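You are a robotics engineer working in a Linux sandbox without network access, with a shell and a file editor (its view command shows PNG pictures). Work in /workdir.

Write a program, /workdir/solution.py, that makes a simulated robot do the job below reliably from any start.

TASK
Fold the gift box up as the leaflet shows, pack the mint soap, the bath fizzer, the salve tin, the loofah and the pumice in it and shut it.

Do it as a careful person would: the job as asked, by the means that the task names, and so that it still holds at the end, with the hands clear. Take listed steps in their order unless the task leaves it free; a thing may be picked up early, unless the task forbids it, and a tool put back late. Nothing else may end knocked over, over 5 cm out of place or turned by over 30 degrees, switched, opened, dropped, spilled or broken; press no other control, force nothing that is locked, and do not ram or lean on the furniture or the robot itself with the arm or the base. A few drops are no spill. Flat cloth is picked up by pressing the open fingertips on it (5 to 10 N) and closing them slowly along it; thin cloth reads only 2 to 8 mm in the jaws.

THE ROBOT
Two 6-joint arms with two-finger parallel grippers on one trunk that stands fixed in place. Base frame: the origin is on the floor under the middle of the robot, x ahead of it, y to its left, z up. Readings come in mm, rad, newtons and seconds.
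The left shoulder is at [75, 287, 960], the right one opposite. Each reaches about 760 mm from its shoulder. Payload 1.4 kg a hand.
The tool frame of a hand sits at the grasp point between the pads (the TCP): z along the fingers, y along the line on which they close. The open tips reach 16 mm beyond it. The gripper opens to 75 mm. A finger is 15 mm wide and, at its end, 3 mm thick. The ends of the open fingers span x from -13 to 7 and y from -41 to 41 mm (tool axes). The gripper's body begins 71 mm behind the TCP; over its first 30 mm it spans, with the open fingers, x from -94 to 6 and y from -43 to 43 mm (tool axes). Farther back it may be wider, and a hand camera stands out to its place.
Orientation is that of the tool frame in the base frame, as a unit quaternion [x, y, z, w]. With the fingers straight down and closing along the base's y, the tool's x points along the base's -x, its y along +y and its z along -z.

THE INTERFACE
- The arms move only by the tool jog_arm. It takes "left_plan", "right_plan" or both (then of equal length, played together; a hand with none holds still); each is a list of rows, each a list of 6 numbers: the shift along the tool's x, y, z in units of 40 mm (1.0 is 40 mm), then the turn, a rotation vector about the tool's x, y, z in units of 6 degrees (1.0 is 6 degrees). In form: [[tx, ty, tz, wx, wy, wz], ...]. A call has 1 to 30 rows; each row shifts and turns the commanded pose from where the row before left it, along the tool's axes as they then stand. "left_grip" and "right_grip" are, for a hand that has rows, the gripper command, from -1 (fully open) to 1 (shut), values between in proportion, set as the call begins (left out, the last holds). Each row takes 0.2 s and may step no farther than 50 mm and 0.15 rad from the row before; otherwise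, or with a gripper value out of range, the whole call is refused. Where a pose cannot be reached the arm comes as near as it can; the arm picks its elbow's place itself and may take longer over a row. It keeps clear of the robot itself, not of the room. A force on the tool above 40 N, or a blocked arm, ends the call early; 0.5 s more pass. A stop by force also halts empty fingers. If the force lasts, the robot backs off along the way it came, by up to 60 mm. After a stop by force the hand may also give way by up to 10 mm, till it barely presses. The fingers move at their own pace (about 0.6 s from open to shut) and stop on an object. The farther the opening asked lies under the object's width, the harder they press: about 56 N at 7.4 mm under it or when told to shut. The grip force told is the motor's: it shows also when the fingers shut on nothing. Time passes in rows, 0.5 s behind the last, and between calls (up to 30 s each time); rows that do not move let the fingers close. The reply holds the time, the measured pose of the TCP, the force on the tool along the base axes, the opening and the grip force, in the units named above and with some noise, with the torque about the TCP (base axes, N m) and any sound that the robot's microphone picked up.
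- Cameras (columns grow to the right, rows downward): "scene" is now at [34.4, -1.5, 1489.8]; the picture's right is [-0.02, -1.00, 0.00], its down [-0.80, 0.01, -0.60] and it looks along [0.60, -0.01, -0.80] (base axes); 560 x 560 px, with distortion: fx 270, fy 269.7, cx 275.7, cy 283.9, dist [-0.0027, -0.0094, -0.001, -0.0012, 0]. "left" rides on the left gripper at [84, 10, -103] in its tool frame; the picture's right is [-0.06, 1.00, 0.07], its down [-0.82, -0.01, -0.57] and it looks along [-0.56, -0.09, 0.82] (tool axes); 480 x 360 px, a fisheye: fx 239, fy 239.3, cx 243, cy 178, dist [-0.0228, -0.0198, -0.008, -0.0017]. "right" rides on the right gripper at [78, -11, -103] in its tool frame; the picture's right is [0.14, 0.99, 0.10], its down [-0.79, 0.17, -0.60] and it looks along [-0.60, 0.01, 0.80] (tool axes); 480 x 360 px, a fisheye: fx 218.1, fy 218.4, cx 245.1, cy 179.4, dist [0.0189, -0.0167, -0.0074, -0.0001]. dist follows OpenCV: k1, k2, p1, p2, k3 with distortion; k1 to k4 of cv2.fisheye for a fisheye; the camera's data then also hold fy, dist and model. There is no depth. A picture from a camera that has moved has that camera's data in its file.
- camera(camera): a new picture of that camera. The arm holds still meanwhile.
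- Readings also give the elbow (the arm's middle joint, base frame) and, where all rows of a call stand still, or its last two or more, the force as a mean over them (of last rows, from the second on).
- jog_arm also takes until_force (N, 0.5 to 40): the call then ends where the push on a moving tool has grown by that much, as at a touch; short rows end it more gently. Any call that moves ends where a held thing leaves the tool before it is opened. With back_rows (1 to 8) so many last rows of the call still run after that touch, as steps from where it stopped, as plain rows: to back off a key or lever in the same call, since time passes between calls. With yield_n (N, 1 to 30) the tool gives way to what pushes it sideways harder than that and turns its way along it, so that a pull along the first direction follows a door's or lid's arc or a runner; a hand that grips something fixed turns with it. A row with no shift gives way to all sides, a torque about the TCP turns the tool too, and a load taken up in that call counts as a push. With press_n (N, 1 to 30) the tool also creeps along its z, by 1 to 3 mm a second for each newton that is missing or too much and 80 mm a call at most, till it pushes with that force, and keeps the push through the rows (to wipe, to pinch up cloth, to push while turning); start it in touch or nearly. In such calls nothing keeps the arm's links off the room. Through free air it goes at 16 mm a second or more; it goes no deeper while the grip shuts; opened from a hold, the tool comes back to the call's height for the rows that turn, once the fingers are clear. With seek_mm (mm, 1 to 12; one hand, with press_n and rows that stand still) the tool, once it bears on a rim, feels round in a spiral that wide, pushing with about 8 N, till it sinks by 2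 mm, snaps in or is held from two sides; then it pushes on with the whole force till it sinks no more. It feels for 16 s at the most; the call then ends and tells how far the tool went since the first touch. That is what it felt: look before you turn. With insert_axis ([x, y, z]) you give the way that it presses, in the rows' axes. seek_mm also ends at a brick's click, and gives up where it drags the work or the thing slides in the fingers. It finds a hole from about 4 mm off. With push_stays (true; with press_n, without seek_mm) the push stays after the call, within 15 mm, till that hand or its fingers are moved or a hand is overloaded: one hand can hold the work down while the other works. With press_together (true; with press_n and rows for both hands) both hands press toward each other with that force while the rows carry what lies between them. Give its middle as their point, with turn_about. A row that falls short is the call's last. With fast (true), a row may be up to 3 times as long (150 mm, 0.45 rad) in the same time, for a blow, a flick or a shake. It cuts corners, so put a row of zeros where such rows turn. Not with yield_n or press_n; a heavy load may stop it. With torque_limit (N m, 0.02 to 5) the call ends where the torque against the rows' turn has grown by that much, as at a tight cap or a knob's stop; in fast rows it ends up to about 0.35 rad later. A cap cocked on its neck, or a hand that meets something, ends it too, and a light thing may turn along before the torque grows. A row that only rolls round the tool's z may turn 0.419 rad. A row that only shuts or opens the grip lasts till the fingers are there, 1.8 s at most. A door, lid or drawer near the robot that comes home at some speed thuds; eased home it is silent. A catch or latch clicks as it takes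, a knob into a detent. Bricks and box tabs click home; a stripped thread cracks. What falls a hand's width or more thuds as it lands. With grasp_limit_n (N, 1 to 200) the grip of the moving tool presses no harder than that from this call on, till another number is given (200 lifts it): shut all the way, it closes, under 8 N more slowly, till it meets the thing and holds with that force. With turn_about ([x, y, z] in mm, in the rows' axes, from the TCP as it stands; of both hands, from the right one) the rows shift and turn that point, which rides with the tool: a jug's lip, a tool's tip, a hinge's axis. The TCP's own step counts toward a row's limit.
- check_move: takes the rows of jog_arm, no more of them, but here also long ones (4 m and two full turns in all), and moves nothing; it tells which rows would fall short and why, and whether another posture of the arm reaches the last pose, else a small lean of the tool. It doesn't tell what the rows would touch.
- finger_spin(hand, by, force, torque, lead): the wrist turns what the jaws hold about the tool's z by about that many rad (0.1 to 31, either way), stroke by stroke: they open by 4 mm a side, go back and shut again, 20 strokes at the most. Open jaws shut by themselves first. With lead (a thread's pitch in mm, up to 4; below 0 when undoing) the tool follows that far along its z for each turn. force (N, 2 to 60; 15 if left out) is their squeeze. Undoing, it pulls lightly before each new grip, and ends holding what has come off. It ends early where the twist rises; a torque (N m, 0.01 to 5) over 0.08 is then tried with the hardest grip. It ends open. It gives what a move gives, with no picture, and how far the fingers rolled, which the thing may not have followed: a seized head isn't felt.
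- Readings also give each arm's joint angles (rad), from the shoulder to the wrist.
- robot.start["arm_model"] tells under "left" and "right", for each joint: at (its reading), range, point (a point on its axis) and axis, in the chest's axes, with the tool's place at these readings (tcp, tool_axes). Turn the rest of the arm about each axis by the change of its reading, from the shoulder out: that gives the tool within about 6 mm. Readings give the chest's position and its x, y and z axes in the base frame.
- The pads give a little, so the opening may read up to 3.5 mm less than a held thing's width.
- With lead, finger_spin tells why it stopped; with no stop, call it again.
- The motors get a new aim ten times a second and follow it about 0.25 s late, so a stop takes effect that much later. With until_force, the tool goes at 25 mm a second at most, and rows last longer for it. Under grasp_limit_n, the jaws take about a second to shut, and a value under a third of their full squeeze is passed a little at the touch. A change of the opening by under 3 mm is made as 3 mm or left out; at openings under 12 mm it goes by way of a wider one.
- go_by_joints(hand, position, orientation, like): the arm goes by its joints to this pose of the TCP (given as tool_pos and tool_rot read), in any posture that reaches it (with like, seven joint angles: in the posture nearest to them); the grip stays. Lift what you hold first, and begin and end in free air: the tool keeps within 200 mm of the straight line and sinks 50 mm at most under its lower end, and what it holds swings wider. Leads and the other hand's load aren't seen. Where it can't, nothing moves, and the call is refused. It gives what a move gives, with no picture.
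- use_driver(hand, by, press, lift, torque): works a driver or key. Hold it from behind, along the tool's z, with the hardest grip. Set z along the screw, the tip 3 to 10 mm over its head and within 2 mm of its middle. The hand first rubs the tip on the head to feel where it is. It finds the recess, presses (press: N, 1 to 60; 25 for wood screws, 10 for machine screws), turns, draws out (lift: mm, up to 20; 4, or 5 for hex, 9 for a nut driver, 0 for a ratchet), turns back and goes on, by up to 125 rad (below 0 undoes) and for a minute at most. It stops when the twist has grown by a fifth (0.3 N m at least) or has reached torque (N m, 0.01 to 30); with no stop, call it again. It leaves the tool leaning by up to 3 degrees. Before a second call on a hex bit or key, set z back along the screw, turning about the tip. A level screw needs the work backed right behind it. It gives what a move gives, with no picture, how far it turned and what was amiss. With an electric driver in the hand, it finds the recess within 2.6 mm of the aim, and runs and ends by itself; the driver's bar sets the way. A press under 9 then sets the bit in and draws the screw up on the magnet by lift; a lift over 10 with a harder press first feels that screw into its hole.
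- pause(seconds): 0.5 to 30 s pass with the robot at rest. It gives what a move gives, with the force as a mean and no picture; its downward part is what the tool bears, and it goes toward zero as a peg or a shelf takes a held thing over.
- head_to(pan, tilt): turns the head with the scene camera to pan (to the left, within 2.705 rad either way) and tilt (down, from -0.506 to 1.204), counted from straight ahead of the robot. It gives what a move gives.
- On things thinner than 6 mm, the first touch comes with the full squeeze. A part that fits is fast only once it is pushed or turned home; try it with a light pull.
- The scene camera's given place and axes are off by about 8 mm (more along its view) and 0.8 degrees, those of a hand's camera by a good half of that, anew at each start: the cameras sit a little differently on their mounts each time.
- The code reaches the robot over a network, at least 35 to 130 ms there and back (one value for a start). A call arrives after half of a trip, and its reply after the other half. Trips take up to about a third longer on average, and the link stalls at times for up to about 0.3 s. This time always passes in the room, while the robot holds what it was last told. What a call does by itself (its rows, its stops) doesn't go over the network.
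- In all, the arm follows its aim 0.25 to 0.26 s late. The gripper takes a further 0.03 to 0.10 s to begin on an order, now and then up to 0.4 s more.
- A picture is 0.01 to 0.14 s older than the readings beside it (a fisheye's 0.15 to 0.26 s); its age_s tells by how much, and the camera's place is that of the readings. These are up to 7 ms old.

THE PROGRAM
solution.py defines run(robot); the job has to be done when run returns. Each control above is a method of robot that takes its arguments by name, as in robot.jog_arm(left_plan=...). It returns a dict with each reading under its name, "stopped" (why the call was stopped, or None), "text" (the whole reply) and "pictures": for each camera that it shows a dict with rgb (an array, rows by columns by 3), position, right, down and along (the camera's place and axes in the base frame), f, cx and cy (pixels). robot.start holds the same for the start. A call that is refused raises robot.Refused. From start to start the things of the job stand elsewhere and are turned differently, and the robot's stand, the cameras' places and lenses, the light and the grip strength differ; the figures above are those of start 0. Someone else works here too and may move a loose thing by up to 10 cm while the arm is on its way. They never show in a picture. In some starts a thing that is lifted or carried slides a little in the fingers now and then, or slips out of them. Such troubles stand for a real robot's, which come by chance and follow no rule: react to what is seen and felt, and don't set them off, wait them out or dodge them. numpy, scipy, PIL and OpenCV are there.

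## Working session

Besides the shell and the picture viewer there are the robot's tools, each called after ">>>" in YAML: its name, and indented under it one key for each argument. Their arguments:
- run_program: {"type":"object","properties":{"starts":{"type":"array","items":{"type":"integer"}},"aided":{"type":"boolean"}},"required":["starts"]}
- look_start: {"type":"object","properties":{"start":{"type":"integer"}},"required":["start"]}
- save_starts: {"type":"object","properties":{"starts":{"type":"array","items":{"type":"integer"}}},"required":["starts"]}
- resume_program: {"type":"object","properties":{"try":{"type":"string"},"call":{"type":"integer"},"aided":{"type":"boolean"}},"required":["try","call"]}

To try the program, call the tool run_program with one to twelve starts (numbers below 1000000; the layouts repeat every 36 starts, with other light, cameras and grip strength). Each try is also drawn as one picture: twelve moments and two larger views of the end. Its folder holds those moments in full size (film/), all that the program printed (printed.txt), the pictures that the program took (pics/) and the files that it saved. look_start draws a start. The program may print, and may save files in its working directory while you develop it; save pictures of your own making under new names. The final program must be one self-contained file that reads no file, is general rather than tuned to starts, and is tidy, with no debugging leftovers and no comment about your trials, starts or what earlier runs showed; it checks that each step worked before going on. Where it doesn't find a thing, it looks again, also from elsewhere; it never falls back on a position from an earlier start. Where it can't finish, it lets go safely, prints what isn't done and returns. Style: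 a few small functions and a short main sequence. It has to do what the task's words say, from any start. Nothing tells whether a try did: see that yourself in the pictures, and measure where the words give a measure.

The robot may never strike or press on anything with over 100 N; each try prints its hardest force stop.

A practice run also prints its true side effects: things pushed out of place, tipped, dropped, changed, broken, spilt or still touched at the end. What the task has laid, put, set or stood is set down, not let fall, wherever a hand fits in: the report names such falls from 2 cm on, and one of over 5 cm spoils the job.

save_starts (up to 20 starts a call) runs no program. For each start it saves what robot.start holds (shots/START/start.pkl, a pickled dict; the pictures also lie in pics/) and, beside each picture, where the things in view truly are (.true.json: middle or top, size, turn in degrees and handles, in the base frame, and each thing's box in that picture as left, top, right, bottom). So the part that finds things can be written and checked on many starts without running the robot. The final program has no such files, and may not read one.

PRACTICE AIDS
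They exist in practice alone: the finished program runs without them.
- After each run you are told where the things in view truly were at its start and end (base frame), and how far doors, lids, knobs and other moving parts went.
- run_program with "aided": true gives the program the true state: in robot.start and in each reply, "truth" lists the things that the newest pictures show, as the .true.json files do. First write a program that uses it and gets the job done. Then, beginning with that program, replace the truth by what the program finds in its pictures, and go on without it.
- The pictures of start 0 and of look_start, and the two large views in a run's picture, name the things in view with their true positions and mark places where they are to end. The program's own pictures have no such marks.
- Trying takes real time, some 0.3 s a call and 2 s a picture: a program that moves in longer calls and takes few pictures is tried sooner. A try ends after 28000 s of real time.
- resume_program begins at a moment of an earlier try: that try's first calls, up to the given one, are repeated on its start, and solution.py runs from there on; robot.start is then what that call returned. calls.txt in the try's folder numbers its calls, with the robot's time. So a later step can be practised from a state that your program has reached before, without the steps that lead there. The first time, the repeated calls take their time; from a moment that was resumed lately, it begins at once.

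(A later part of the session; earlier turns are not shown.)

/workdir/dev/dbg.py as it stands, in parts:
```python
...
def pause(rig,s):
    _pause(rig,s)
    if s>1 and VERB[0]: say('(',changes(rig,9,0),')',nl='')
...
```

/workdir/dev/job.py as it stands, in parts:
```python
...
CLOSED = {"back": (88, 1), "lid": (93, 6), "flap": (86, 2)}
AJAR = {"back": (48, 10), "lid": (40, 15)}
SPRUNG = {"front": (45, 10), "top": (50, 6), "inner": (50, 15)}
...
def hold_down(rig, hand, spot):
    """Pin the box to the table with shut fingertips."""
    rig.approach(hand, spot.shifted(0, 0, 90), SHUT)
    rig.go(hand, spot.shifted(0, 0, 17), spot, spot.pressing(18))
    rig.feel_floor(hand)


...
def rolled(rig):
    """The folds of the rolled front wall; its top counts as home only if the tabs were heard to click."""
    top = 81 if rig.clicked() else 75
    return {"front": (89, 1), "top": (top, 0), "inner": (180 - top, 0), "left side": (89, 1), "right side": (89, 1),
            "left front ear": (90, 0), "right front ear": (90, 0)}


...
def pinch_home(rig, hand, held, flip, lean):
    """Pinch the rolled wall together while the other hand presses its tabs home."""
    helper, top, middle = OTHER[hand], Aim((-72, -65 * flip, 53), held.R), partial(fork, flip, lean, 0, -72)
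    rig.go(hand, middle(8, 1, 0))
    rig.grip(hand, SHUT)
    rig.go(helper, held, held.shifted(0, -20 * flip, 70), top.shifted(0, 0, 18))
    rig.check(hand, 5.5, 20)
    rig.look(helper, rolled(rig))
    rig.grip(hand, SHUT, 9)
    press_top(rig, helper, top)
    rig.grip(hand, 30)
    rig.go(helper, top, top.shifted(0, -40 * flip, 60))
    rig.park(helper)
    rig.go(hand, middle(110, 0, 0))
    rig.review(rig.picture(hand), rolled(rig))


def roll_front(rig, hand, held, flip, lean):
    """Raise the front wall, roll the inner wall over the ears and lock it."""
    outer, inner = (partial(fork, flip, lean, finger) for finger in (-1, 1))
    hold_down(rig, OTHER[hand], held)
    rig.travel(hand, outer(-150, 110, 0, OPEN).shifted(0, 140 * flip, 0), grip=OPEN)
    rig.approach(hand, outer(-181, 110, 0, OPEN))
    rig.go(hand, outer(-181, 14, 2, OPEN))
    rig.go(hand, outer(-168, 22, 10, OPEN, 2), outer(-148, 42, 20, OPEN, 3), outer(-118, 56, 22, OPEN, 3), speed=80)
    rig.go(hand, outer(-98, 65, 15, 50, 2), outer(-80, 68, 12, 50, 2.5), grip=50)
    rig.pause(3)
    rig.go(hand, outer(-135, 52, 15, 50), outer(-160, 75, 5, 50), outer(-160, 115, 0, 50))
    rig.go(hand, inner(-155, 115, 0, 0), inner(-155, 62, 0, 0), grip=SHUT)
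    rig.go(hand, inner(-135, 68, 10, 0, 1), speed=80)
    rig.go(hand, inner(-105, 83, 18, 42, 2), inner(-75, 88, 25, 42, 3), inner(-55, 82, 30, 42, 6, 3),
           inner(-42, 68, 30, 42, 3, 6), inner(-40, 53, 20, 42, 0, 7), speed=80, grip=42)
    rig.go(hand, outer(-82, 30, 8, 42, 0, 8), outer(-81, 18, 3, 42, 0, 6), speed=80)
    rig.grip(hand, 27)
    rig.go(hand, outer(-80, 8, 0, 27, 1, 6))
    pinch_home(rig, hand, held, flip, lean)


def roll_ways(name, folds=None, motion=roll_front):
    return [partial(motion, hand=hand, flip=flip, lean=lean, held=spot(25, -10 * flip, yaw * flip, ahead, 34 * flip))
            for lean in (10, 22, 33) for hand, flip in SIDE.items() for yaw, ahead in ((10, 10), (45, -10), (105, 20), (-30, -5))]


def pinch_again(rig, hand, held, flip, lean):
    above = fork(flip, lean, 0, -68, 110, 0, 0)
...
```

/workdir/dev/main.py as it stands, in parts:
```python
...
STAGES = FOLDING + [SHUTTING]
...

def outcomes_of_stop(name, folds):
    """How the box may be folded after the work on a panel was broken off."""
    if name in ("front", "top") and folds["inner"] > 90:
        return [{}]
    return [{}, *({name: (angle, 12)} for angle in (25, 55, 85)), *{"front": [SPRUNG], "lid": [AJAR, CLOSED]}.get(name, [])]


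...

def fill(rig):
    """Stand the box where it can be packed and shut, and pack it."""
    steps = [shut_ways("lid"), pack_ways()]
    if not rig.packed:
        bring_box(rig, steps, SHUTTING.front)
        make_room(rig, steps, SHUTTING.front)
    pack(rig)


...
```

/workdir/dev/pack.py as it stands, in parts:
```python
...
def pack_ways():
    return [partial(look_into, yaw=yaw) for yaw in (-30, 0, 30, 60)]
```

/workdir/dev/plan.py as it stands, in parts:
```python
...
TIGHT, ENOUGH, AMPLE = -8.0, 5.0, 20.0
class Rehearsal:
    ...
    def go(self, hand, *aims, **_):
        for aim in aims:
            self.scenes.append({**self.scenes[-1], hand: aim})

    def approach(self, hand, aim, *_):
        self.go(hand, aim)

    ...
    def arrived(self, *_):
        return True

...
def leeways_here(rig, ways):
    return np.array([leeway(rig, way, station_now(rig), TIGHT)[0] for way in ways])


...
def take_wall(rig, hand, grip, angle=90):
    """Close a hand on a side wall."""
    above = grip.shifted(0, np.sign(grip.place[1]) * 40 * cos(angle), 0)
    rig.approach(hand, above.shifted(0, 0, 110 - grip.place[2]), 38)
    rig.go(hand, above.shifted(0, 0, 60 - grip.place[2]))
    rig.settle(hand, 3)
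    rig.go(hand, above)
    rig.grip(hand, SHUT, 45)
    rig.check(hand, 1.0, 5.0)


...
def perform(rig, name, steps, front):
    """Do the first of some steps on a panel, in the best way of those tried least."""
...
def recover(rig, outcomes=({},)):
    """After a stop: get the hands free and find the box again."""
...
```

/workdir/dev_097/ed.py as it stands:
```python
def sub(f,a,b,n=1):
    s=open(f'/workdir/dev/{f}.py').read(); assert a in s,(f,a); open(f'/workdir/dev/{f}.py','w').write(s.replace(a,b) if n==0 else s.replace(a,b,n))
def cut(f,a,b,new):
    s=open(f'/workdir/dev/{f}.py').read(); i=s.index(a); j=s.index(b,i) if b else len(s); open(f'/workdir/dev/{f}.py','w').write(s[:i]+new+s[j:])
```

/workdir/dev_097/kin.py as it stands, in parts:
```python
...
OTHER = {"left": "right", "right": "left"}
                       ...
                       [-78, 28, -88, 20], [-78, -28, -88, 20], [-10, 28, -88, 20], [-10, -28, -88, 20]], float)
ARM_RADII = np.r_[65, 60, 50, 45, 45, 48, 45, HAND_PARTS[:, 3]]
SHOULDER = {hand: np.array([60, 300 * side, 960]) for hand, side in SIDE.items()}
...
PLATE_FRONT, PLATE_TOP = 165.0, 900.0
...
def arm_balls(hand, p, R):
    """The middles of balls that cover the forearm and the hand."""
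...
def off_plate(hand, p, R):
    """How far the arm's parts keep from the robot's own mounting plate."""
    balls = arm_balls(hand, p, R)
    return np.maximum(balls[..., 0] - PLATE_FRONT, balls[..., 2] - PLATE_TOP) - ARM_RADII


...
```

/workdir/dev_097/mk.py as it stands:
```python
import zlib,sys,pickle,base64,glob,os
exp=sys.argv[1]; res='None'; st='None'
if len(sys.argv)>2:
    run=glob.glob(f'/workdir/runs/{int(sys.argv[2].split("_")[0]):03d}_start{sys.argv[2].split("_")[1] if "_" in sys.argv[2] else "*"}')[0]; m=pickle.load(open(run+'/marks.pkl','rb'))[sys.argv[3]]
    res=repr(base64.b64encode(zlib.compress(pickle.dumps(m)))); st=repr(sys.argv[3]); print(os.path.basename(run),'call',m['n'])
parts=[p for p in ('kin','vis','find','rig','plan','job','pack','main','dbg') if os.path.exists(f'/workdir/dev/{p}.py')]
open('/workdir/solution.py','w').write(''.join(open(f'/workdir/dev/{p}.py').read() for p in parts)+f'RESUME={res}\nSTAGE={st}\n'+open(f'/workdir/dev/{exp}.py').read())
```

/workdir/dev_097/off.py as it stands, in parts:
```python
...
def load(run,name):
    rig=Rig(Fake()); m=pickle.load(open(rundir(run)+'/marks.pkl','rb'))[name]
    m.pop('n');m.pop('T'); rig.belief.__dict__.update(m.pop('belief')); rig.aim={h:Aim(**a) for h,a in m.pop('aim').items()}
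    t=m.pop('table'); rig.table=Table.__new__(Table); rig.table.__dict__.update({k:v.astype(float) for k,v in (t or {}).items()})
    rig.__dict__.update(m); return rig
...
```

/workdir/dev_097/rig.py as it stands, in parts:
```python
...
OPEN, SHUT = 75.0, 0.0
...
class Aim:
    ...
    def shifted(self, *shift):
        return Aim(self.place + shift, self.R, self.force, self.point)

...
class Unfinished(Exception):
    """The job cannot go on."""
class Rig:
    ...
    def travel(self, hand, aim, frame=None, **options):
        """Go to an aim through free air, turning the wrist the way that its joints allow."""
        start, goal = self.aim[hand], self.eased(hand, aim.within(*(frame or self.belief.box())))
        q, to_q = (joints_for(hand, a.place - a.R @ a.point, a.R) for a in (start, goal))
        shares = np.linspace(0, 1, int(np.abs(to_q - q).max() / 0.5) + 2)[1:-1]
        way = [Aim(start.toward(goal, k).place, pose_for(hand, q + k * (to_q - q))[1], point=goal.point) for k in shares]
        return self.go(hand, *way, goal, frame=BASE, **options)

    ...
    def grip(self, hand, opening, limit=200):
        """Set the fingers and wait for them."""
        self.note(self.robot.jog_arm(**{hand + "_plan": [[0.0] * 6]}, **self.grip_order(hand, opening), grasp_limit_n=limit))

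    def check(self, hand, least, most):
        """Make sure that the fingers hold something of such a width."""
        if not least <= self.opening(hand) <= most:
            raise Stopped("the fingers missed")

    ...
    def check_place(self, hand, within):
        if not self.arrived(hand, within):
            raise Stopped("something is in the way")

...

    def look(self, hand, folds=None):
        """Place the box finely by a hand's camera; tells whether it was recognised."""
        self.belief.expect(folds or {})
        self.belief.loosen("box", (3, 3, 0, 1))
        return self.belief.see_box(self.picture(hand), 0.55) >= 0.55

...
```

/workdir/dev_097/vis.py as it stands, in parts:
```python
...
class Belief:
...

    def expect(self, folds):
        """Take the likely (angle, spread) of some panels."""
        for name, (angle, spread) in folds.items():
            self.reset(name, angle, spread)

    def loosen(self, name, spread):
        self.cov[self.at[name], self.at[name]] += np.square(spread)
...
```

```bash
cd /workdir && python3 - <<'E'
exec(open('dev/ed.py').read())
cut('job','def roll_front','def roll_ways','''def roll_front(rig, hand, held, flip, lean):
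    """Raise the front wall, roll the inner wall over the ears and lock it."""
    outer, inner = (partial(fork, flip, lean, finger) for finger in (-1, 1))
    hold_down(rig, OTHER[hand], held)
    rig.travel(hand, outer(-150, 110, 0, OPEN).shifted(0, 140 * flip, 0), grip=OPEN)
    rig.expect({"front": (30, 15)})
    rig.approach(hand, outer(-181, 110, 0, OPEN))
    rig.go(hand, outer(-181, 14, 2, OPEN))
    rig.go(hand, outer(-168, 22, 10, OPEN, 2), outer(-148, 42, 20, OPEN, 3), outer(-118, 56, 22, OPEN, 3), speed=80)
    rig.go(hand, outer(-98, 65, 15, 50, 2), outer(-80, 68, 12, 50, 2.5), grip=50)
    rig.pause(3)
    rig.expect({"front": (46, 4) if rig.arrived(hand, 15) else (8, 2)})
    rig.go(hand, outer(-135, 52, 15, 50), outer(-165, 72, 3, 50), outer(-170, 115, -4, 50))
    rig.go(hand, inner(-167, 115, -9, 0), inner(-167, 95, -9, 0), grip=SHUT)
    rig.go(hand, inner(-167, 50, -9, 0))
    rig.go(hand, inner(-150, 54, 0, 0, 1), inner(-131, 69, 10, 0, 2), speed=80)
    rig.go(hand, inner(-105, 83, 18, 42, 2), inner(-75, 88, 25, 42, 3), inner(-55, 82, 30, 42, 6, 3),
           inner(-42, 68, 30, 42, 3, 6), inner(-40, 53, 20, 42, 0, 7), speed=80, grip=42)
    rig.check_place(hand, 15)
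    rig.expect(SPRUNG)
    rig.go(hand, outer(-82, 30, 8, 42, 0, 8), outer(-81, 18, 3, 42, 0, 6), speed=80)
    rig.grip(hand, 27)
    rig.go(hand, outer(-80, 8, 0, 27, 1, 6))
    pinch_home(rig, hand, held, flip, lean)


''')
sub('job',', (105, 20), (-30, -5))]',', (105, 20))]')
sub('rig','''    def look(self, hand, folds=None):
        """Place the box finely by a hand's camera; tells whether it was recognised."""
        self.belief.expect(folds or {})
''','''    def expect(self, folds):
        self.belief.expect(folds)

    def look(self, hand):
        """Place the box finely by a hand's camera; tells whether it was recognised."""
''')
sub('job','''    rig.look(helper, rolled(rig))
''','''    rig.expect(rolled(rig))
    rig.look(helper)
''')
sub('kin','''ARM_RADII =''','''BODY_CORNERS = np.array([[-94, 43, -71], [-94, -43, -71]], float)
ARM_RADII =''')
sub('kin','''    balls = arm_balls(hand, p, R)
    return np.maximum(balls[..., 0] - PLATE_FRONT, balls[..., 2] - PLATE_TOP) - ARM_RADII
''','''    balls = np.concatenate([arm_balls(hand, p, R), BODY_CORNERS @ np.swapaxes(R, -1, -2) + p[..., None, :]], -2)
    return np.maximum(balls[..., 0] - PLATE_FRONT, balls[..., 2] - PLATE_TOP) - np.r_[ARM_RADII, 10, 10]
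''')
sub('plan','''    rig.grip(hand, SHUT, 45)
    rig.check(hand, 1.0, 5.0)''','''    rig.grip(hand, SHUT)
    rig.check(hand, 1.0, 5.0)''')
cut('main','def outcomes_of_stop','def fill','''def outcomes_of_stop(name):
    """How the box may be folded after the work on a panel was broken off."""
    if name in ("front", "top"):
        return [{}]
    return [{}, *({name: (angle, 12)} for angle in (25, 55, 85))] + [AJAR, CLOSED] * (name == "lid")


def work_on(rig, stage, panels):
    """Make a stage's next move on the handiest of some panels."""
    folds = rig.belief.folds()
    later = ([after.ways(name) for after in STAGES[STAGES.index(stage) + 1:] for name in after.panels if name != "top"] + [pack_ways()])[:3]
    name = max(panels, key=lambda name: min(leeways_here(rig, stage.ways(name, folds)).max(), ENOUGH))
    try:
        perform(rig, name, [stage.ways(name, folds), *map(stage.ways, sorted(panels, key=name.__ne__)), *later], stage.front)
    except Stopped:
        recover(rig, outcomes_of_stop(name))


def fold(rig, stage):
    """Work on a stage's panels until each is seen to stand at its angle by itself; a lost crease is made again."""
    for _ in range(4 + 6 * len(stage.panels)):
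        folds = rig.belief.folds()
        left = [name for name in stage.panels if folds[name] < stage.least]
        if not left:
            return
        work_on(rig, next(due for due in STAGES if left[0] in due.panels and folds[left[0]] < due.least), left)
    raise Unfinished("the card does not stay folded")


''')
E
grep -n "check(hand, 1.0" -B3 dev/plan.py | head -3; python3 - <<'E'
import pickle,glob,numpy as np
for d in sorted(glob.glob('/workdir/runs/09[678]*')):
    T=pickle.load(open(d+'/trace.pkl','rb')); w=[e['w'] for e in T if e['at'][0] in('carry','tip_over') and e['w']<9]; print(np.round([min(w),max(w)],1),end=' ')
E
python3 dev/mk.py e1; (OMP_NUM_THREADS=1 nohup python3 dev/dry.py > /tmp/dry.out 2>&1 &)
```

```text
86-    rig.settle(hand, 3)
87-    rig.go(hand, above)
88-    rig.grip(hand, SHUT)
[2.1 2.1] [2.  2.3] [2.1 2.1] [2.1 2.1] [1.9 2.1] [2.1 2.1] [2.1 2.1] [2.1 2.3] [1.9 2.4] [2.  2.2] [2.3 2.3] [2.1 2.3] [2.  2.2] [2.1 2.1] 
```

>>> run_program:
  starts: [5,16,18,20,21,23]
  aided: true

```text
start 5: the program ran to its end; ended at 644 s after 386 calls; force stops 1, the hardest at 52 N; side effects: none; picture: runs/099_start5/film.png
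truly, at the start (base frame, mm): gift box middle [275.0, 277.0, 739.0], turned -4.0 degrees; mint soap middle [224.0, -80.0, 756.0], turned 29.0 degrees; gift box inside top [275.0, 279.0, 740.0], turned -4.0 degrees; bath fizzer middle [299.0, -80.0, 757.0], turned 23.0 degrees; salve tin middle [287.0, -11.0, 756.0], turned -37.0 degrees; loofah middle [221.0, -18.0, 759.0]; pumice middle [358.0, -37.0, 757.0], turned 7.0 degrees; gift box right side middle [396.0, 270.0, 739.0], turned to 0.0 degrees (shut 90.0, open 0.0); gift box right back ear middle [402.0, 370.0, 739.0], turned to 0.0 degrees (shut 90.0, open 0.0); treats board middle [290.0, -31.0, 742.0], turned 94.0 degrees; gift box right front ear middle [389.0, 167.0, 739.0], turned to -0.0 degrees (shut 90.0, open 0.0); gift box back wall middle [281.0, 378.0, 739.0], turned to -0.0 degrees (shut 90.0, open 0.0); gift box front wall middle [269.0, 176.0, 739.0], turned to -0.0 degrees (shut 90.0, open 0.0); gift box wall top middle [267.0, 148.0, 739.0], turned to -0.0 degrees (shut 90.0, open 0.0); gift box inner wall middle [265.0, 121.0, 739.0], turned to -0.0 degrees (shut 90.0, open 0.0); gift box right lid wing middle [398.0, 470.0, 739.0], turned to 0.0 degrees (shut 90.0, open 0.0)
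truly, at the end (base frame, mm): gift box middle [289.0, 361.0, 739.0], turned 8.0 degrees; mint soap middle [224.0, -80.0, 756.0], turned 29.0 degrees; gift box inside top [289.0, 363.0, 740.0], turned 8.0 degrees; bath fizzer middle [299.0, -80.0, 757.0], turned 23.0 degrees; salve tin middle [287.0, -11.0, 756.0], turned -37.0 degrees; loofah middle [221.0, -18.0, 759.0]; pumice middle [358.0, -37.0, 757.0], turned 7.0 degrees; gift box lid middle [262.0, 557.0, 739.0], turned to -0.0 degrees (shut 90.0, open 0.0); gift box lid flap middle [249.0, 647.0, 739.0], turned to 0.0 degrees (shut 90.0, open 0.0); gift box back wall middle [275.0, 462.0, 739.0], turned to 0.0 degrees (shut 90.0, open 0.0); gift box left back ear middle [210.0, 424.0, 764.0], turned to 90.9 degrees (shut 90.0, open 0.0); gift box left lid wing middle [151.0, 545.0, 739.0], turned to 0.1 degrees (shut 90.0, open 0.0); gift box right back ear middle [346.0, 446.0, 763.0], turned to 85.4 degrees (shut 90.0, open 0.0); gift box right lid wing middle [371.0, 575.0, 739.0], turned to 0.4 degrees (shut 90.0, open 0.0); gift box left side middle [193.0, 348.0, 763.0], turned to 88.9 degrees (shut 90.0, open 0.0); gift box right side middle [384.0, 375.0, 763.0], turned to 91.1 degrees (shut 90.0, open 0.0)
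truly, parts that move: gift box right side turns from 90 (shut) to 0 (open) degrees: 0 at the start, 0 to 152.3 on the way, 91.1 at the end; gift box right back ear turns from 90 (shut) to 0 (open) degrees: 0 at the start, -45.2 to 151 on the way, 85.4 at the end; gift box right front ear turns from 90 (shut) to 0 (open) degrees: -0 at the start, -44.8 to 165.3 on the way, 93.4 at the end; gift box back wall turns from 90 (shut) to 0 (open) degrees: -0 at the start, -1.4 to 0.6 on the way, 0 at the end; gift box front wall turns from 90 (shut) to 0 (open) degrees: -0 at the start, -0.1 to 38.6 on the way, 19.3 at the end; gift box wall top turns from 90 (shut) to 0 (open) degrees: -0 at the start, -0.1 to 4.6 on the way, 1.3 at the end; gift box inner wall turns from 90 (shut) to 0 (open) degrees: -0 at the start, -0 to 2.9 on the way, 1.4 at the end; gift box right lid wing turns from 90 (shut) to 0 (open) degrees: 0 at the start, 0 to 0.4 on the way, 0.4 at the end

start 16: the program ran to its end; ended at 1358 s after 850 calls; force stops 0; side effects: none; picture: runs/099_start16/film.png
truly, at the start (base frame, mm): gift box middle [471.0, 174.0, 740.0], turned -79.0 degrees; mint soap middle [560.0, -179.0, 758.0], turned 65.0 degrees; gift box inside top [472.0, 174.0, 742.0], turned -79.0 degrees; bath fizzer middle [543.0, -244.0, 758.0], turned -9.0 degrees; salve tin middle [509.0, -142.0, 758.0], turned -109.0 degrees; loofah middle [458.0, -236.0, 759.0]; pumice middle [424.0, -159.0, 758.0], turned -116.0 degrees; treats board middle [489.0, -188.0, 743.0], turned -98.0 degrees; gift box inner wall middle [317.0, 143.0, 740.0], turned to -0.0 degrees (shut 90.0, open 0.0); gift box wall top middle [344.0, 148.0, 740.0], turned to -0.0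 degrees (shut 90.0, open 0.0); gift box front wall middle [371.0, 154.0, 740.0], turned to -0.0 degrees (shut 90.0, open 0.0); gift box right front ear middle [394.0, 35.0, 740.0], turned to -0.0 degrees (shut 90.0, open 0.0); gift box left front ear middle [346.0, 272.0, 740.0], turned to -0.0 degrees (shut 90.0, open 0.0); gift box right side middle [495.0, 55.0, 740.0], turned to 0.0 degrees (shut 90.0, open 0.0); gift box left side middle [447.0, 293.0, 740.0], turned to 0.0 degrees (shut 90.0, open 0.0); gift box back wall middle [570.0, 194.0, 740.0], turned to -0.0 degrees (shut 90.0, open 0.0)
truly, at the end (base frame, mm): gift box middle [357.0, 86.0, 740.0], turned -13.0 degrees; mint soap middle [299.0, 71.0, 753.0], turned -180.0 degrees; gift box inside top [358.0, 88.0, 742.0], turned -13.0 degrees; bath fizzer middle [349.0, 74.0, 753.0], turned -81.0 degrees; salve tin middle [407.0, 111.0, 752.0], turned -30.0 degrees; loofah middle [310.0, 133.0, 753.0]; pumice middle [399.0, 53.0, 752.0], turned -37.0 degrees; treats board middle [489.0, -188.0, 743.0], turned -98.0 degrees; gift box left back ear middle [307.0, 173.0, 764.0], turned to 89.5 degrees (shut 90.0, open 0.0)
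truly, parts that move: gift box inner wall turns from 90 (shut) to 0 (open) degrees: -0 at the start, -0 to 108.4 on the way, 96.7 at the end; gift box wall top turns from 90 (shut) to 0 (open) degrees: -0 at the start, -0 to 98.1 on the way, 82.4 at the end; gift box front wall turns from 90 (shut) to 0 (open) degrees: -0 at the start, -0 to 91.2 on the way, 89.5 at the end; gift box right front ear turns from 90 (shut) to 0 (open) degrees: -0 at the start, -28.4 to 158.6 on the way, 89.6 at the end; gift box left front ear turns from 90 (shut) to 0 (open) degrees: -0 at the start, -28.8 to 155.2 on the way, 89.6 at the end; gift box right side turns from 90 (shut) to 0 (open) degrees: 0 at the start, 0 to 148.4 on the way, 90.4 at the end; gift box left side turns from 90 (shut) to 0 (open) degrees: 0 at the start, 0 to 148.4 on the way, 91.5 at the end; gift box back wall turns from 90 (shut) to 0 (open) degrees: -0 at the start, -1.2 to 87.6 on the way, 87.6 at the end

start 18: the program ran to its end; ended at 1418 s after 878 calls; force stops 0; side effects: none; picture: runs/099_start18/film.png
truly, at the start (base frame, mm): gift box middle [401.0, 311.0, 748.0], turned -125.0 degrees; mint soap middle [336.0, -1.0, 765.0], turned -83.0 degrees; gift box inside top [402.0, 311.0, 749.0], turned -125.0 degrees; bath fizzer middle [389.0, 20.0, 767.0], turned -86.0 degrees; salve tin middle [357.0, -60.0, 765.0], turned 70.0 degrees; loofah middle [443.0, -18.0, 768.0]; pumice middle [410.0, -130.0, 766.0], turned 82.0 degrees; gift box right side middle [331.0, 212.0, 748.0], turned to 0.0 degrees (shut 90.0, open 0.0); gift box right front ear middle [247.0, 271.0, 748.0], turned to -0.0 degrees (shut 90.0, open 0.0); gift box front wall middle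 [317.0, 369.0, 748.0], turned to -0.0 degrees (shut 90.0, open 0.0); gift box wall top middle [295.0, 385.0, 748.0], turned to -0.0 degrees (shut 90.0, open 0.0); gift box right back ear middle [414.0, 155.0, 748.0], turned to 0.0 degrees (shut 90.0, open 0.0); gift box inner wall middle [272.0, 401.0, 748.0], turned to -0.0 degrees (shut 90.0, open 0.0); gift box back wall middle [484.0, 254.0, 748.0], turned to -0.0 degrees (shut 90.0, open 0.0); gift box left side middle [470.0, 411.0, 748.0], turned to 0.0 degrees (shut 90.0, open 0.0); gift box left front ear middle [386.0, 469.0, 748.0], turned to -0.0 degrees (shut 90.0, open 0.0)
truly, at the end (base frame, mm): gift box middle [347.0, 198.0, 748.0], turned -2.0 degrees; mint soap middle [291.0, 171.0, 759.0], turned 25.0 degrees; gift box inside top [347.0, 200.0, 749.0], turned -2.0 degrees; bath fizzer middle [396.0, 246.0, 761.0], turned -176.0 degrees; salve tin middle [303.0, 248.0, 759.0], turned -20.0 degrees; loofah middle [342.0, 182.0, 762.0]; pumice middle [394.0, 180.0, 760.0], turned 76.0 degrees; gift box left back ear middle [281.0, 274.0, 771.0], turned to 89.5 degrees (shut 90.0, open 0.0); gift box back wall middle [349.0, 276.0, 772.0], turned to 87.5 degrees (shut 90.0, open 0.0); gift box right back ear middle [418.0, 270.0, 772.0], turned to 89.4 degrees (shut 90.0, open 0.0); gift box left lid wing middle [256.0, 205.0, 776.0], turned to 92.4 degrees (shut 90.0, open 0.0); gift box lid middle [347.0, 205.0, 795.0], turned to 94.1 degrees (shut 90.0, open 0.0); gift box left side middle [251.0, 201.0, 772.0], turned to 91.5 degrees (shut 90.0, open 0.0); gift box right lid wing middle [438.0, 200.0, 776.0], turned to 92.3 degrees (shut 90.0, open 0.0); gift box right side middle [443.0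, 195.0, 772.0], turned to 90.2 degrees (shut 90.0, open 0.0)
truly, parts that move: gift box right side turns from 90 (shut) to 0 (open) degrees: 0 at the start, 0 to 147.9 on the way, 90.2 at the end; gift box right front ear turns from 90 (shut) to 0 (open) degrees: -0 at the start, -27.8 to 156.5 on the way, 89.6 at the end; gift box front wall turns from 90 (shut) to 0 (open) degrees: -0 at the start, -0 to 90.6 on the way, 89.5 at the end; gift box wall top turns from 90 (shut) to 0 (open) degrees: -0 at the start, -0.2 to 97.6 on the way, 82.3 at the end; gift box right back ear turns from 90 (shut) to 0 (open) degrees: 0 at the start, -27.8 to 159 on the way, 89.4 at the end; gift box inner wall turns from 90 (shut) to 0 (open) degrees: -0 at the start, -0 to 109.8 on the way, 96.8 at the end; gift box back wall turns from 90 (shut) to 0 (open) degrees: -0 at the start, -1.2 to 87.5 on the way, 87.5 at the end; gift box left side turns from 90 (shut) to 0 (open) degrees: 0 at the start, 0 to 149.8 on the way, 91.5 at the end

start 20: the program ran to its end; ended at 1322 s after 830 calls; force stops 0; side effects: none; picture: runs/099_start20/film.png
truly, at the start (base frame, mm): gift box middle [386.0, 168.0, 740.0], turned -53.0 degrees; mint soap middle [497.0, -101.0, 757.0], turned 13.0 degrees; gift box inside top [387.0, 169.0, 741.0], turned -53.0 degrees; bath fizzer middle [542.0, -176.0, 758.0], turned 42.0 degrees; salve tin middle [478.0, -167.0, 757.0], turned 136.0 degrees; loofah middle [409.0, -122.0, 759.0]; pumice middle [384.0, -222.0, 759.0], turned 6.0 degrees; gift box front wall middle [305.0, 106.0, 740.0], turned to -0.0 degrees (shut 90.0, open 0.0); gift box wall top middle [283.0, 89.0, 740.0], turned to -0.0 degrees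 (shut 90.0, open 0.0); gift box inner wall middle [261.0, 73.0, 740.0], turned to -0.0 degrees (shut 90.0, open 0.0); gift box left front ear middle [231.0, 202.0, 740.0], turned to -0.0 degrees (shut 90.0, open 0.0); gift box left side middle [312.0, 264.0, 740.0], turned to 0.0 degrees (shut 90.0, open 0.0); gift box right front ear middle [378.0, 9.0, 740.0], turned to -0.0 degrees (shut 90.0, open 0.0); gift box right side middle [459.0, 72.0, 740.0], turned to 0.0 degrees (shut 90.0, open 0.0); gift box back wall middle [466.0, 229.0, 740.0], turned to -0.0 degrees (shut 90.0, open 0.0); gift box left back ear middle [392.0, 325.0, 740.0], turned to 0.0 degrees (shut 90.0, open 0.0)
truly, at the end (base frame, mm): gift box middle [346.0, 74.0, 740.0], turned -10.0 degrees; mint soap middle [359.0, 40.0, 762.0], turned -47.0 degrees; gift box inside top [346.0, 76.0, 741.0], turned -10.0 degrees; bath fizzer middle [397.0, 103.0, 752.0], turned 124.0 degrees; salve tin middle [329.0, 119.0, 751.0], turned 76.0 degrees; loofah middle [285.0, 56.0, 753.0]; pumice middle [329.0, 73.0, 763.0], turned -54.0 degrees; treats board middle [459.0, -158.0, 743.0], turned -60.0 degrees; gift box left back ear middle [291.0, 159.0, 764.0], turned to 89.5 degrees (shut 90.0, open 0.0)
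truly, parts that move: gift box front wall turns from 90 (shut) to 0 (open) degrees: -0 at the start, -0.8 to 90.5 on the way, 89.4 at the end; gift box wall top turns from 90 (shut) to 0 (open) degrees: -0 at the start, -0.2 to 97.3 on the way, 93.9 at the end; gift box inner wall turns from 90 (shut) to 0 (open) degrees: -0 at the start, -0 to 109.2 on the way, 85.3 at the end; gift box left front ear turns from 90 (shut) to 0 (open) degrees: -0 at the start, -31 to 143.1 on the way, 89.6 at the end; gift box left side turns from 90 (shut) to 0 (open) degrees: 0 at the start, 0 to 148.9 on the way, 90.7 at the end; gift box right front ear turns from 90 (shut) to 0 (open) degrees: -0 at the start, -37.8 to 161.4 on the way, 89.6 at the end; gift box right side turns from 90 (shut) to 0 (open) degrees: 0 at the start, 0 to 150.5 on the way, 90.5 at the end; gift box back wall turns from 90 (shut) to 0 (open) degrees: -0 at the start, -1.4 to 86.9 on the way, 86.9 at the end

start 21: the program ran to its end; ended at 1067 s after 625 calls; force stops 0; side effects: none; picture: runs/099_start21/film.png
truly, at the start (base frame, mm): gift box middle [415.0, 214.0, 732.0], turned -58.0 degrees; mint soap middle [564.0, -181.0, 748.0], turned 158.0 degrees; gift box inside top [416.0, 215.0, 733.0], turned -58.0 degrees; bath fizzer middle [501.0, -150.0, 751.0], turned -165.0 degrees; salve tin middle [635.0, -131.0, 749.0], turned -101.0 degrees; loofah middle [567.0, -76.0, 750.0]; pumice middle [648.0, -41.0, 749.0], turned -48.0 degrees; gift box wall top middle [306.0, 145.0, 732.0], turned to -0.0 degrees (shut 90.0, open 0.0); gift box inner wall middle [282.0, 131.0, 732.0], turned to -0.0 degrees (shut 90.0, open 0.0); gift box front wall middle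 [329.0, 160.0, 732.0], turned to -0.0 degrees (shut 90.0, open 0.0); gift box right front ear middle [393.0, 57.0, 732.0], turned to -0.0 degrees (shut 90.0, open 0.0); gift box right side middle [479.0, 112.0, 732.0], turned to 0.0 degrees (shut 90.0, open 0.0); gift box left front ear middle [264.0, 262.0, 732.0], turned to -0.0 degrees (shut 90.0, open 0.0); gift box left side middle [350.0, 317.0, 732.0], turned to 0.0 degrees (shut 90.0, open 0.0); gift box back wall middle [500.0, 268.0, 732.0], turned to -0.0 degrees (shut 90.0, open 0.0); gift box right back ear middle [564.0, 166.0, 732.0], turned to 0.0 degrees (shut 90.0, open 0.0)
truly, at the end (base frame, mm): gift box middle [356.0, 55.0, 732.0], turned -50.0 degrees; mint soap middle [564.0, -181.0, 748.0], turned 158.0 degrees; gift box inside top [357.0, 56.0, 733.0], turned -50.0 degrees; bath fizzer middle [501.0, -150.0, 751.0], turned -165.0 degrees; salve tin middle [635.0, -131.0, 749.0], turned -101.0 degrees; loofah middle [567.0, -76.0, 750.0]; pumice middle [648.0, -41.0, 749.0], turned -48.0 degrees; gift box left lid wing middle [440.0, 268.0, 732.0], turned to 0.6 degrees (shut 90.0, open 0.0); folded teal t-shirt middle [210.0, 929.0, 740.0], turned 133.0 degrees
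truly, parts that move: gift box wall top turns from 90 (shut) to 0 (open) degrees: -0 at the start, -0 to 88.4 on the way, 45.1 at the end; gift box inner wall turns from 90 (shut) to 0 (open) degrees: -0 at the start, -0 to 44.2 on the way, 21 at the end; gift box front wall turns from 90 (shut) to 0 (open) degrees: -0 at the start, -0.5 to 92.9 on the way, 28.6 at the end; gift box right front ear turns from 90 (shut) to 0 (open) degrees: -0 at the start, -22.9 to 148 on the way, 84.6 at the end; gift box right side turns from 90 (shut) to 0 (open) degrees: 0 at the start, 0 to 146 on the way, 87.4 at the end; gift box left front ear turns from 90 (shut) to 0 (open) degrees: -0 at the start, -36.8 to 107.7 on the way, 78.9 at the end; gift box left side turns from 90 (shut) to 0 (open) degrees: 0 at the start, 0 to 150.2 on the way, 86.7 at the end; gift box back wall turns from 90 (shut) to 0 (open) degrees: -0 at the start, -1.4 to 2.6 on the way, -0 at the end

start 23: the program ran to its end; ended at 1421 s after 866 calls; force stops 0; side effects: none; picture: runs/099_start23/film.png
truly, at the start (base frame, mm): gift box middle [277.0, 270.0, 736.0], turned -57.0 degrees; mint soap middle [252.0, -66.0, 755.0], turned 52.0 degrees; gift box inside top [278.0, 271.0, 738.0], turned -57.0 degrees; bath fizzer middle [351.0, -73.0, 756.0], turned -147.0 degrees; salve tin middle [308.0, -36.0, 754.0], turned 67.0 degrees; loofah middle [306.0, -128.0, 756.0]; pumice middle [380.0, -167.0, 754.0], turned -161.0 degrees; treats board middle [322.0, -114.0, 739.0], turned 36.0 degrees; gift box right side middle [343.0, 168.0, 736.0], turned to 0.0 degrees (shut 90.0, open 0.0); gift box right front ear middle [257.0, 112.0, 736.0], turned to -0.0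 degrees (shut 90.0, open 0.0); gift box front wall middle [192.0, 214.0, 736.0], turned to -0.0 degrees (shut 90.0, open 0.0); gift box wall top middle [169.0, 199.0, 736.0], turned to -0.0 degrees (shut 90.0, open 0.0); gift box inner wall middle [146.0, 184.0, 736.0], turned to -0.0 degrees (shut 90.0, open 0.0); gift box right back ear middle [427.0, 223.0, 736.0], turned to 0.0 degrees (shut 90.0, open 0.0); gift box back wall middle [362.0, 325.0, 736.0], turned to -0.0 degrees (shut 90.0, open 0.0); gift box left side middle [211.0, 371.0, 736.0], turned to 0.0 degrees (shut 90.0, open 0.0)
truly, at the end (base frame, mm): gift box middle [338.0, 177.0, 736.0], turned -1.0 degrees; gift box inside top [338.0, 179.0, 738.0], turned -1.0 degrees; bath fizzer middle [344.0, 211.0, 750.0], turned 4.0 degrees; salve tin middle [385.0, 149.0, 748.0], turned -36.0 degrees; loofah middle [291.0, 223.0, 749.0]; pumice middle [314.0, 154.0, 748.0], turned -17.0 degrees; gift box left back ear middle [271.0, 252.0, 761.0], turned to 89.4 degrees (shut 90.0, open 0.0); gift box back wall middle [340.0, 255.0, 761.0], turned to 87.6 degrees (shut 90.0, open 0.0); gift box left lid wing middle [247.0, 183.0, 764.0], turned to 92.4 degrees (shut 90.0, open 0.0); gift box lid middle [338.0, 184.0, 782.0], turned to 94.8 degrees (shut 90.0, open 0.0); gift box left side middle [242.0, 179.0, 761.0], turned to 90.1 degrees (shut 90.0, open 0.0); treats board middle [322.0, -114.0, 739.0], turned 36.0 degrees
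truly, parts that move: gift box right side turns from 90 (shut) to 0 (open) degrees: 0 at the start, 0 to 149.8 on the way, 90.4 at the end; gift box right front ear turns from 90 (shut) to 0 (open) degrees: -0 at the start, -35.1 to 161.3 on the way, 89.6 at the end; gift box front wall turns from 90 (shut) to 0 (open) degrees: -0 at the start, -0.8 to 89.9 on the way, 89.4 at the end; gift box wall top turns from 90 (shut) to 0 (open) degrees: -0 at the start, -0.2 to 97.4 on the way, 85 at the end; gift box inner wall turns from 90 (shut) to 0 (open) degrees: -0 at the start, -0 to 109.1 on the way, 94.2 at the end; gift box right back ear turns from 90 (shut) to 0 (open) degrees: 0 at the start, -35.6 to 158.1 on the way, 89.5 at the end; gift box back wall turns from 90 (shut) to 0 (open) degrees: -0 at the start, -1.5 to 87.6 on the way, 87.6 at the end; gift box left side turns from 90 (shut) to 0 (open) degrees: 0 at the start, 0 to 149.4 on the way, 90.1 at the end
```

```bash
cd /workdir && dev/L 6; cat /tmp/dry.out
```

```text
##### 099_start16 
box [470 174 739 12]  ls=18 ls=28 ls=64
86 carry ll [372 210 -10] >  rs=17 ls=88 rs=26
156 scoop L rs <s#31:60> > rs=66  rs=88
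199 tuck L lfe 75 <s#38:59> > lfe=89/84  lbe=93 [408 153 10] rfe=91 [348 172 -30]
303 tuck R rbe 0 > rs=89 rbe=95/102  [420 172 -10]
344 tip L front > front=23 
363 roll R 33 
RECOVER something is in the way <s#65:54> front=50/46 
391 roll R 33 ~~ 422 click, click > front=90 top=81 inner=98 lfe=90 
432 carry ll [276 286 0] >  lw=20 lw=33
486 scoop L lw > lbe=90/98 lw=65  lw=93 rw=23 rw=31 rw=65 rw=93 flap=22
624 carry ll [348 210 80] >  flap=67
661 tip L back > back=22 == pack 680 t=1074  [348 96 80]pumi mint loof salv bath 
819 shut L !836 > back=88 lid=95/90 flap=85 == end 850 t=1358 
##### 099_start18 
box [401 316 746 -34] 
27 lift L ls <l#8:55> 
RECOVER the box is not where it w  ls=16 ls=22/32
74 scoop L ls <l#17:47> > ls=67 
94 bend L ls <l#20:54> > ls=89 
112 lift L rs <l#22:56> <l#23:53> > rs=17 
129 lift L rs <l#25:51> 
RECOVER the box is not where it w rs=17 
139 lift L rs <l#28:55> > rs=23 
156 scoop L rs <l#31:60> > rs=64  rs=88
194 tuck L lfe 75 <l#37:56> > ls=94 lfe=94  [444 267 -30]
235 tuck L rfe 75 > ls=89/94 rfe=90  [336 362 35] rbe=91
299 tuck L lbe 0 <l#56:53> > ls=90 lbe=92/102  [408 248 10]
339 tip L front > front=22 
357 roll R 33 <l#64:52> 
RECOVER the box is not where it w 
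367 roll R 33 <l#66:56> ~~ 399 click, click > front=90 top=81 inner=98 lfe=90  [264 286 0]
426 lift L lw <l#74:52> 
RECOVER the box is not where it w 
436 lift L lw <l#77:55> > lw=24 
453 lift L lw <l#79:57> > lw=35  lw=65
491 bend L lw <l#85:44> 
RECOVER the box is not where it w 
501 bend L -10 lw <l#88:58> > lw=93  rw=4 rw=8 rw=27 rw=65 rw=92 flap=21 flap=28
650 carry lr [336 248 90] > ERR [4 -9 0 0]  flap=66
688 tip L back > back=23 == pack 706 t=1121  [336 210 90]mint pumi bath salv loof 
847 shut L !864 > back=88 lid=94 flap=86 == end 878 t=1418 
##### 099_start20 
box [387 166 739 38]  ls=17 ls=28 ls=63 rs=16 rs=21 rs=25/30 rs=66 rs=89
174 carry ll [324 229 -20] >  ls=88 lfe=81 lbe=92 [276 324 90] rbe=92 rfe=92
319 tip L front > front=18  [360 172 35]
355 roll R 22 ~~ 387 click, click > front=89 top=94/81 inner=85/99 lfe=90 rfe=90 
397 carry ll [252 248 10] >  lw=24 lw=65 lw=93 rw=20 rw=34 rw=65 rw=93 flap=24
570 carry lr [348 96 70] >  flap=66
607 tip L back > back=22 == pack 626 t=957 
627 carry ll [348 77 80] > lbe=87/101 
649 take R [-297 -84 9] lean0 pumi [3 -3 10] !660 
670 take R [-161 -177 9] lean10 mint [5 -2 8] put [-25 -48] [1 -1 19] loof salv bath 
765 take L [-31 2 2] lean8 loof [6 48 11] 
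780 take R [-15 -42 2] lean10 mint [-3 -12 33] put [-13 4] [-4 -14 9] tilt48 
799 shut L !816 > back=87 lid=94 flap=85 rs=90 == end 830 t=1322 
##### 099_start21 
box [415 210 731 32]  ls=18 ls=29 ls=64 rs=17/21 rs=24/31
116 carry ll [348 267 -20] > rs=24  rs=66 ls=89
172 bend L rs > ls=76/89 rs=87 
194 tuck L lfe 100 <l#36:58> > ls=90 lfe=59/68  lbe=93
240 tuck L rbe 85 > rs=82/87 rbe=92/100  [372 134 25]
280 tuck R rfe 75 > rs=87 rfe=85/80 
303 tip L front > front=21 ls=72/89 
322 roll R 33 
RECOVER the fingers missed front=52 top=33/45 inner=21/49 ls=85/89 lfe=83/68 
356 roll R 22 
RECOVER something is in the way front=27/32 top=45 lfe=76/68 
384 roll R 33 
RECOVER something is in the way top=45 
412 roll R 22 
RECOVER something is in the way 
440 roll R 22 
RECOVER something is in the way 
468 roll R 22 
RECOVER something is in the way front=27/37 inner=21 
496 carry ll [384 115 30] > front=16/34 lfe=72/68 
514 roll R 33 
RECOVER something is in the way front=28/32 lfe=77/68 
542 roll R 33 
RECOVER something is in the way 
570 roll R 22 
RECOVER something is in the way inner=21 lbe=90 
598 roll R 22 
RECOVER something is in the way 
END the card does not stay folded 
##### 099_start23 
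box [277 275 735 33]  rs=17 rs=24 rs=69 rs=89 [240 191 10]
117 carry lr [312 210 -30] >  ls=18 ls=29/33 ls=65 ls=89
208 tuck L lfe 100 > ls=89 lfe=79/84  lbe=96 [264 267 110] rbe=90 rfe=92 [336 248 40]
337 tip L front > front=20 ls=85/89 
356 roll R 33 
RECOVER something is in the way front=13/9 rfe=89/96 
384 tip L front > front=20 
403 carry ll [348 229 40] > front=15/22 ls=89 
421 roll R 22 ~~ 453 click, click > front=89 top=84 inner=96 lfe=90 rs=90 rfe=90  lw=24 lw=64
503 carry lr [264 267 10] >  rw=17 lw=93 rw=32 rw=65 rw=93 flap=23
632 carry lr [312 229 80] > rs=90  flap=66/73
670 tip L back > back=22 == pack 688 t=1090  [336 191 90]pumi mint loof salv bath 
835 shut L !852 > back=88 lid=95 flap=85 lbe=89/98 == end 866 t=1421 
##### 099_start5 <r#5:38> 
box [275 276 738 87]  rs=16 rs=25/28
62 scoop L rs !! 74 row 7 (L hand): the force on the tool passed its limit at 5 
RECOVER stopped in row 7 (L ha <s#15:59> rs=50/26 
81 scoop L 12 rs <l#16:58> <l#17:55> > rs=63 
101 carry lr [288 324 60] >  rs=90 [240 362 10]
153 carry lr [300 362 -40] >  ls=18 ls=27 ls=67 ls=91
243 tuck L lfe 100 > ls=91 lfe=85/92 
266 tuck L lbe 25 > ls=91 lbe=92/100  [264 191 0] [288 362 100] rbe=86 rfe=94
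369 tip L front > front=19 
END there is no room to work on the box 
5 [274 275 87] **over
carries [5, 5, 4, 5, 7, 9, 6, 6, 5, 7, 5, 6, 5, 6, 5, 5, 6, 5, 5, 5, 6, 5, 6, 5, 7, 5, 4, 6, 6, 5, 4, 4, 8, 6, 8, 5] time 100
```

```bash
cd /workdir && dev/T 99_16 372-384; echo; dev/T 99_23 365-370; echo; dev/T 99_21 180-189 200-212; echo; dev/T 99_21 308-317 331-348; echo; dev/T 99_21 365-377
```

```text
374 r -181,-45,14 d 1,2,4 F 0,-1,1 w74 front=21 [1 1 0] -0.1
375 r -118,-45,56 d 6,-1,-3 F -2,-2,-2 w75 inner=6 top=7 front=52 
376 r -80,-45,68 d -1,-2,-3 F -5,-6,-1 w50 inner=2 top=4 front=83 
378 r -170,-45,115 d 0,-2,-5 F 0,2,0 w50 top=1 
379 r -167,-45,95 d 2,1,4 F 1,1,2 w0 front=44 
380 r -167,-45,50 d 3,-1,3 F -2,-4,1 w0  
381 r -131,-45,69 d 8,-1,0 F 0,-1,1 w0 front=63 
382 r -40,-45,53 d -28,-2,7 F -9,-9,16 w42 top=6 front=91 rfe=108 lfe=108 [4 2 0] 2.9
384 l 22,32,96 d 0,-2,-4 F 6,1,-1 w20 top=1 front=50 rfe=91 lfe=89 [66 10 0] 13.9

367 r -181,-45,14 d 1,0,3 F -2,0,1 w75  [1 0 1] -0.4
368 r -118,-45,56 d -33,-5,-21 F -4,0,-1 w75 front=32 top=4 inner=4 
369 r -80,-45,68 d -77,-8,-32 F -10,1,-5 w51 front=29 top=8 inner=7 [1 0 1] 0.6

180 l 0,-97,2 d -1,0,-1 F 1,0,1 w44  [-2 4 0] 0.2
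181 l 0,-97,2 d -1,0,-1 F 0,0,-1 w44  
182 l 0,-97,2 d 1,-1,1 F 0,-1,3 w44  
184 l 0,-97,2 d 5,9,7 F -2,-2,11 w3 rfe=-9 rs=143 ls=76 rbe=-9 [ 7 13 2] -0.8 tilt1
186 l 0,-97,2 d 2,1,2 F 0,0,1 w2 rs=89 [-1 5 0] 0.2
188 l 0,-97,2 d -2,1,-2 F -2,1,-3 w30 rs=87 
200 l -103,134,92 d 1,0,2 F -1,-1,1 w0  [-5 3 0] -0.2
204 l -103,134,12 d 3,2,0 F -1,-1,1 w0  [ 1 -5 0] 0.5
205 l -39,79,35 d -26,-13,-4 F -7,-2,3 w0 lfe=105 ls=82 back=3 [ 2 -3 5] -0.5 tilt4
207 l -94,61,81 d -2,-3,-2 F 0,0,-3 w0 lfe=59 back=-0 [ 2 -3 0] -0.5
208 l -50,135,38 d 0,-1,3 F 0,1,1 w0  
209 l -50,110,110 d -1,-2,-3 F 0,0,-2 w0 ls=90 
212 l -189,243,209 d 0,-1,-4 F 2,2,-1 w0  

308 l -25,-97,60 d 2,0,3 F 1,0,0 w38  [0 5 0] 0.0
309 l -25,-97,60 d 2,1,1 F 0,0,0 w38  
310 l -25,-97,4 d 1,1,5 F -2,3,3 w38 rs=91 [0 2 0] 0.0
312 l -45,-97,48 d -4,0,3 F 1,2,4 w2 top=2 front=41 rs=89 lfe=67 [-28 4 60] -1.0 tilt46
314 l -25,-97,4 d -1,0,6 F -7,7,4 w2 front=21 lfe=59 [-4 3 0] 0.0 tilt1
316 l -25,-97,110 d -1,-1,-6 F -1,1,-2 w30 rs=87 [-3 3 0] 0.0
333 r -181,-45,14 d 1,2,2 F 0,0,1 w75  [2 8 0] 0.4
334 r -118,-45,56 d 3,4,5 F -5,-1,-1 w75 top=7 inner=6 front=54 ls=70 
335 r -80,-45,68 d 0,4,3 F -5,0,-1 w50 top=5 inner=3 front=85 rfe=89 rs=86 
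337 r -170,-45,115 d -2,-1,-5 F 1,0,0 w50 top=1 inner=1 front=45 rfe=85 ls=72 
338 r -167,-45,95 d 2,-1,2 F -2,-1,1 w0  
339 r -167,-45,50 d 2,0,3 F 1,0,1 w0  
340 r -131,-45,69 d 9,1,2 F 3,1,0 w0 front=65 
341 r -40,-45,53 d -3,-3,9 F -10,-5,16 w42 top=52 inner=27 front=93 rfe=124 rs=84 ls=81 
342 r -81,-45,18 d -3,1,37 F -12,-6,23 w41 top=46 inner=43 rfe=119 
344 r -80,-45,8 d 9,2,47 F -12,-8,24 w28 top=48 rfe=113 ls=83 
345 r -72,-45,8 d 14,2,49 F -3,-6,21 w28 top=52 inner=39 rfe=110 
347 l -72,65,71 d 2,2,0 F 4,-1,-1 w0 top=60 inner=28 lfe=108 [2 9 0] 0.4

367 r -181,-45,14 d -17,3,10 F -3,1,9 w75 top=88 inner=35 front=-0 ls=87 [0 7 0] -0.1
368 r -118,-45,56 d 17,5,11 F 0,2,-1 w75 top=50 inner=21 front=46 ls=84 
369 r -80,-45,68 d 10,3,6 F -8,-1,1 w50 top=56 inner=23 front=62 ls=83 
371 r -170,-45,115 d 0,-1,0 F -6,-1,0 w50 top=45 inner=21 lfe=68 
372 r -167,-45,95 d 1,-2,2 F -2,-2,0 w0 front=24 
373 r -167,-45,50 d 1,0,3 F -1,-1,0 w0  
374 r -131,-45,69 d 13,2,4 F 3,0,-1 w0 front=30 ls=80 
375 r -40,-45,53 d 22,2,21 F -1,0,8 w42 top=79 inner=37 front=60 rfe=88 rs=90 ls=90 
377 l 45,24,96 d -2,-2,-4 F 0,0,-3 w20 lbe=91 
```

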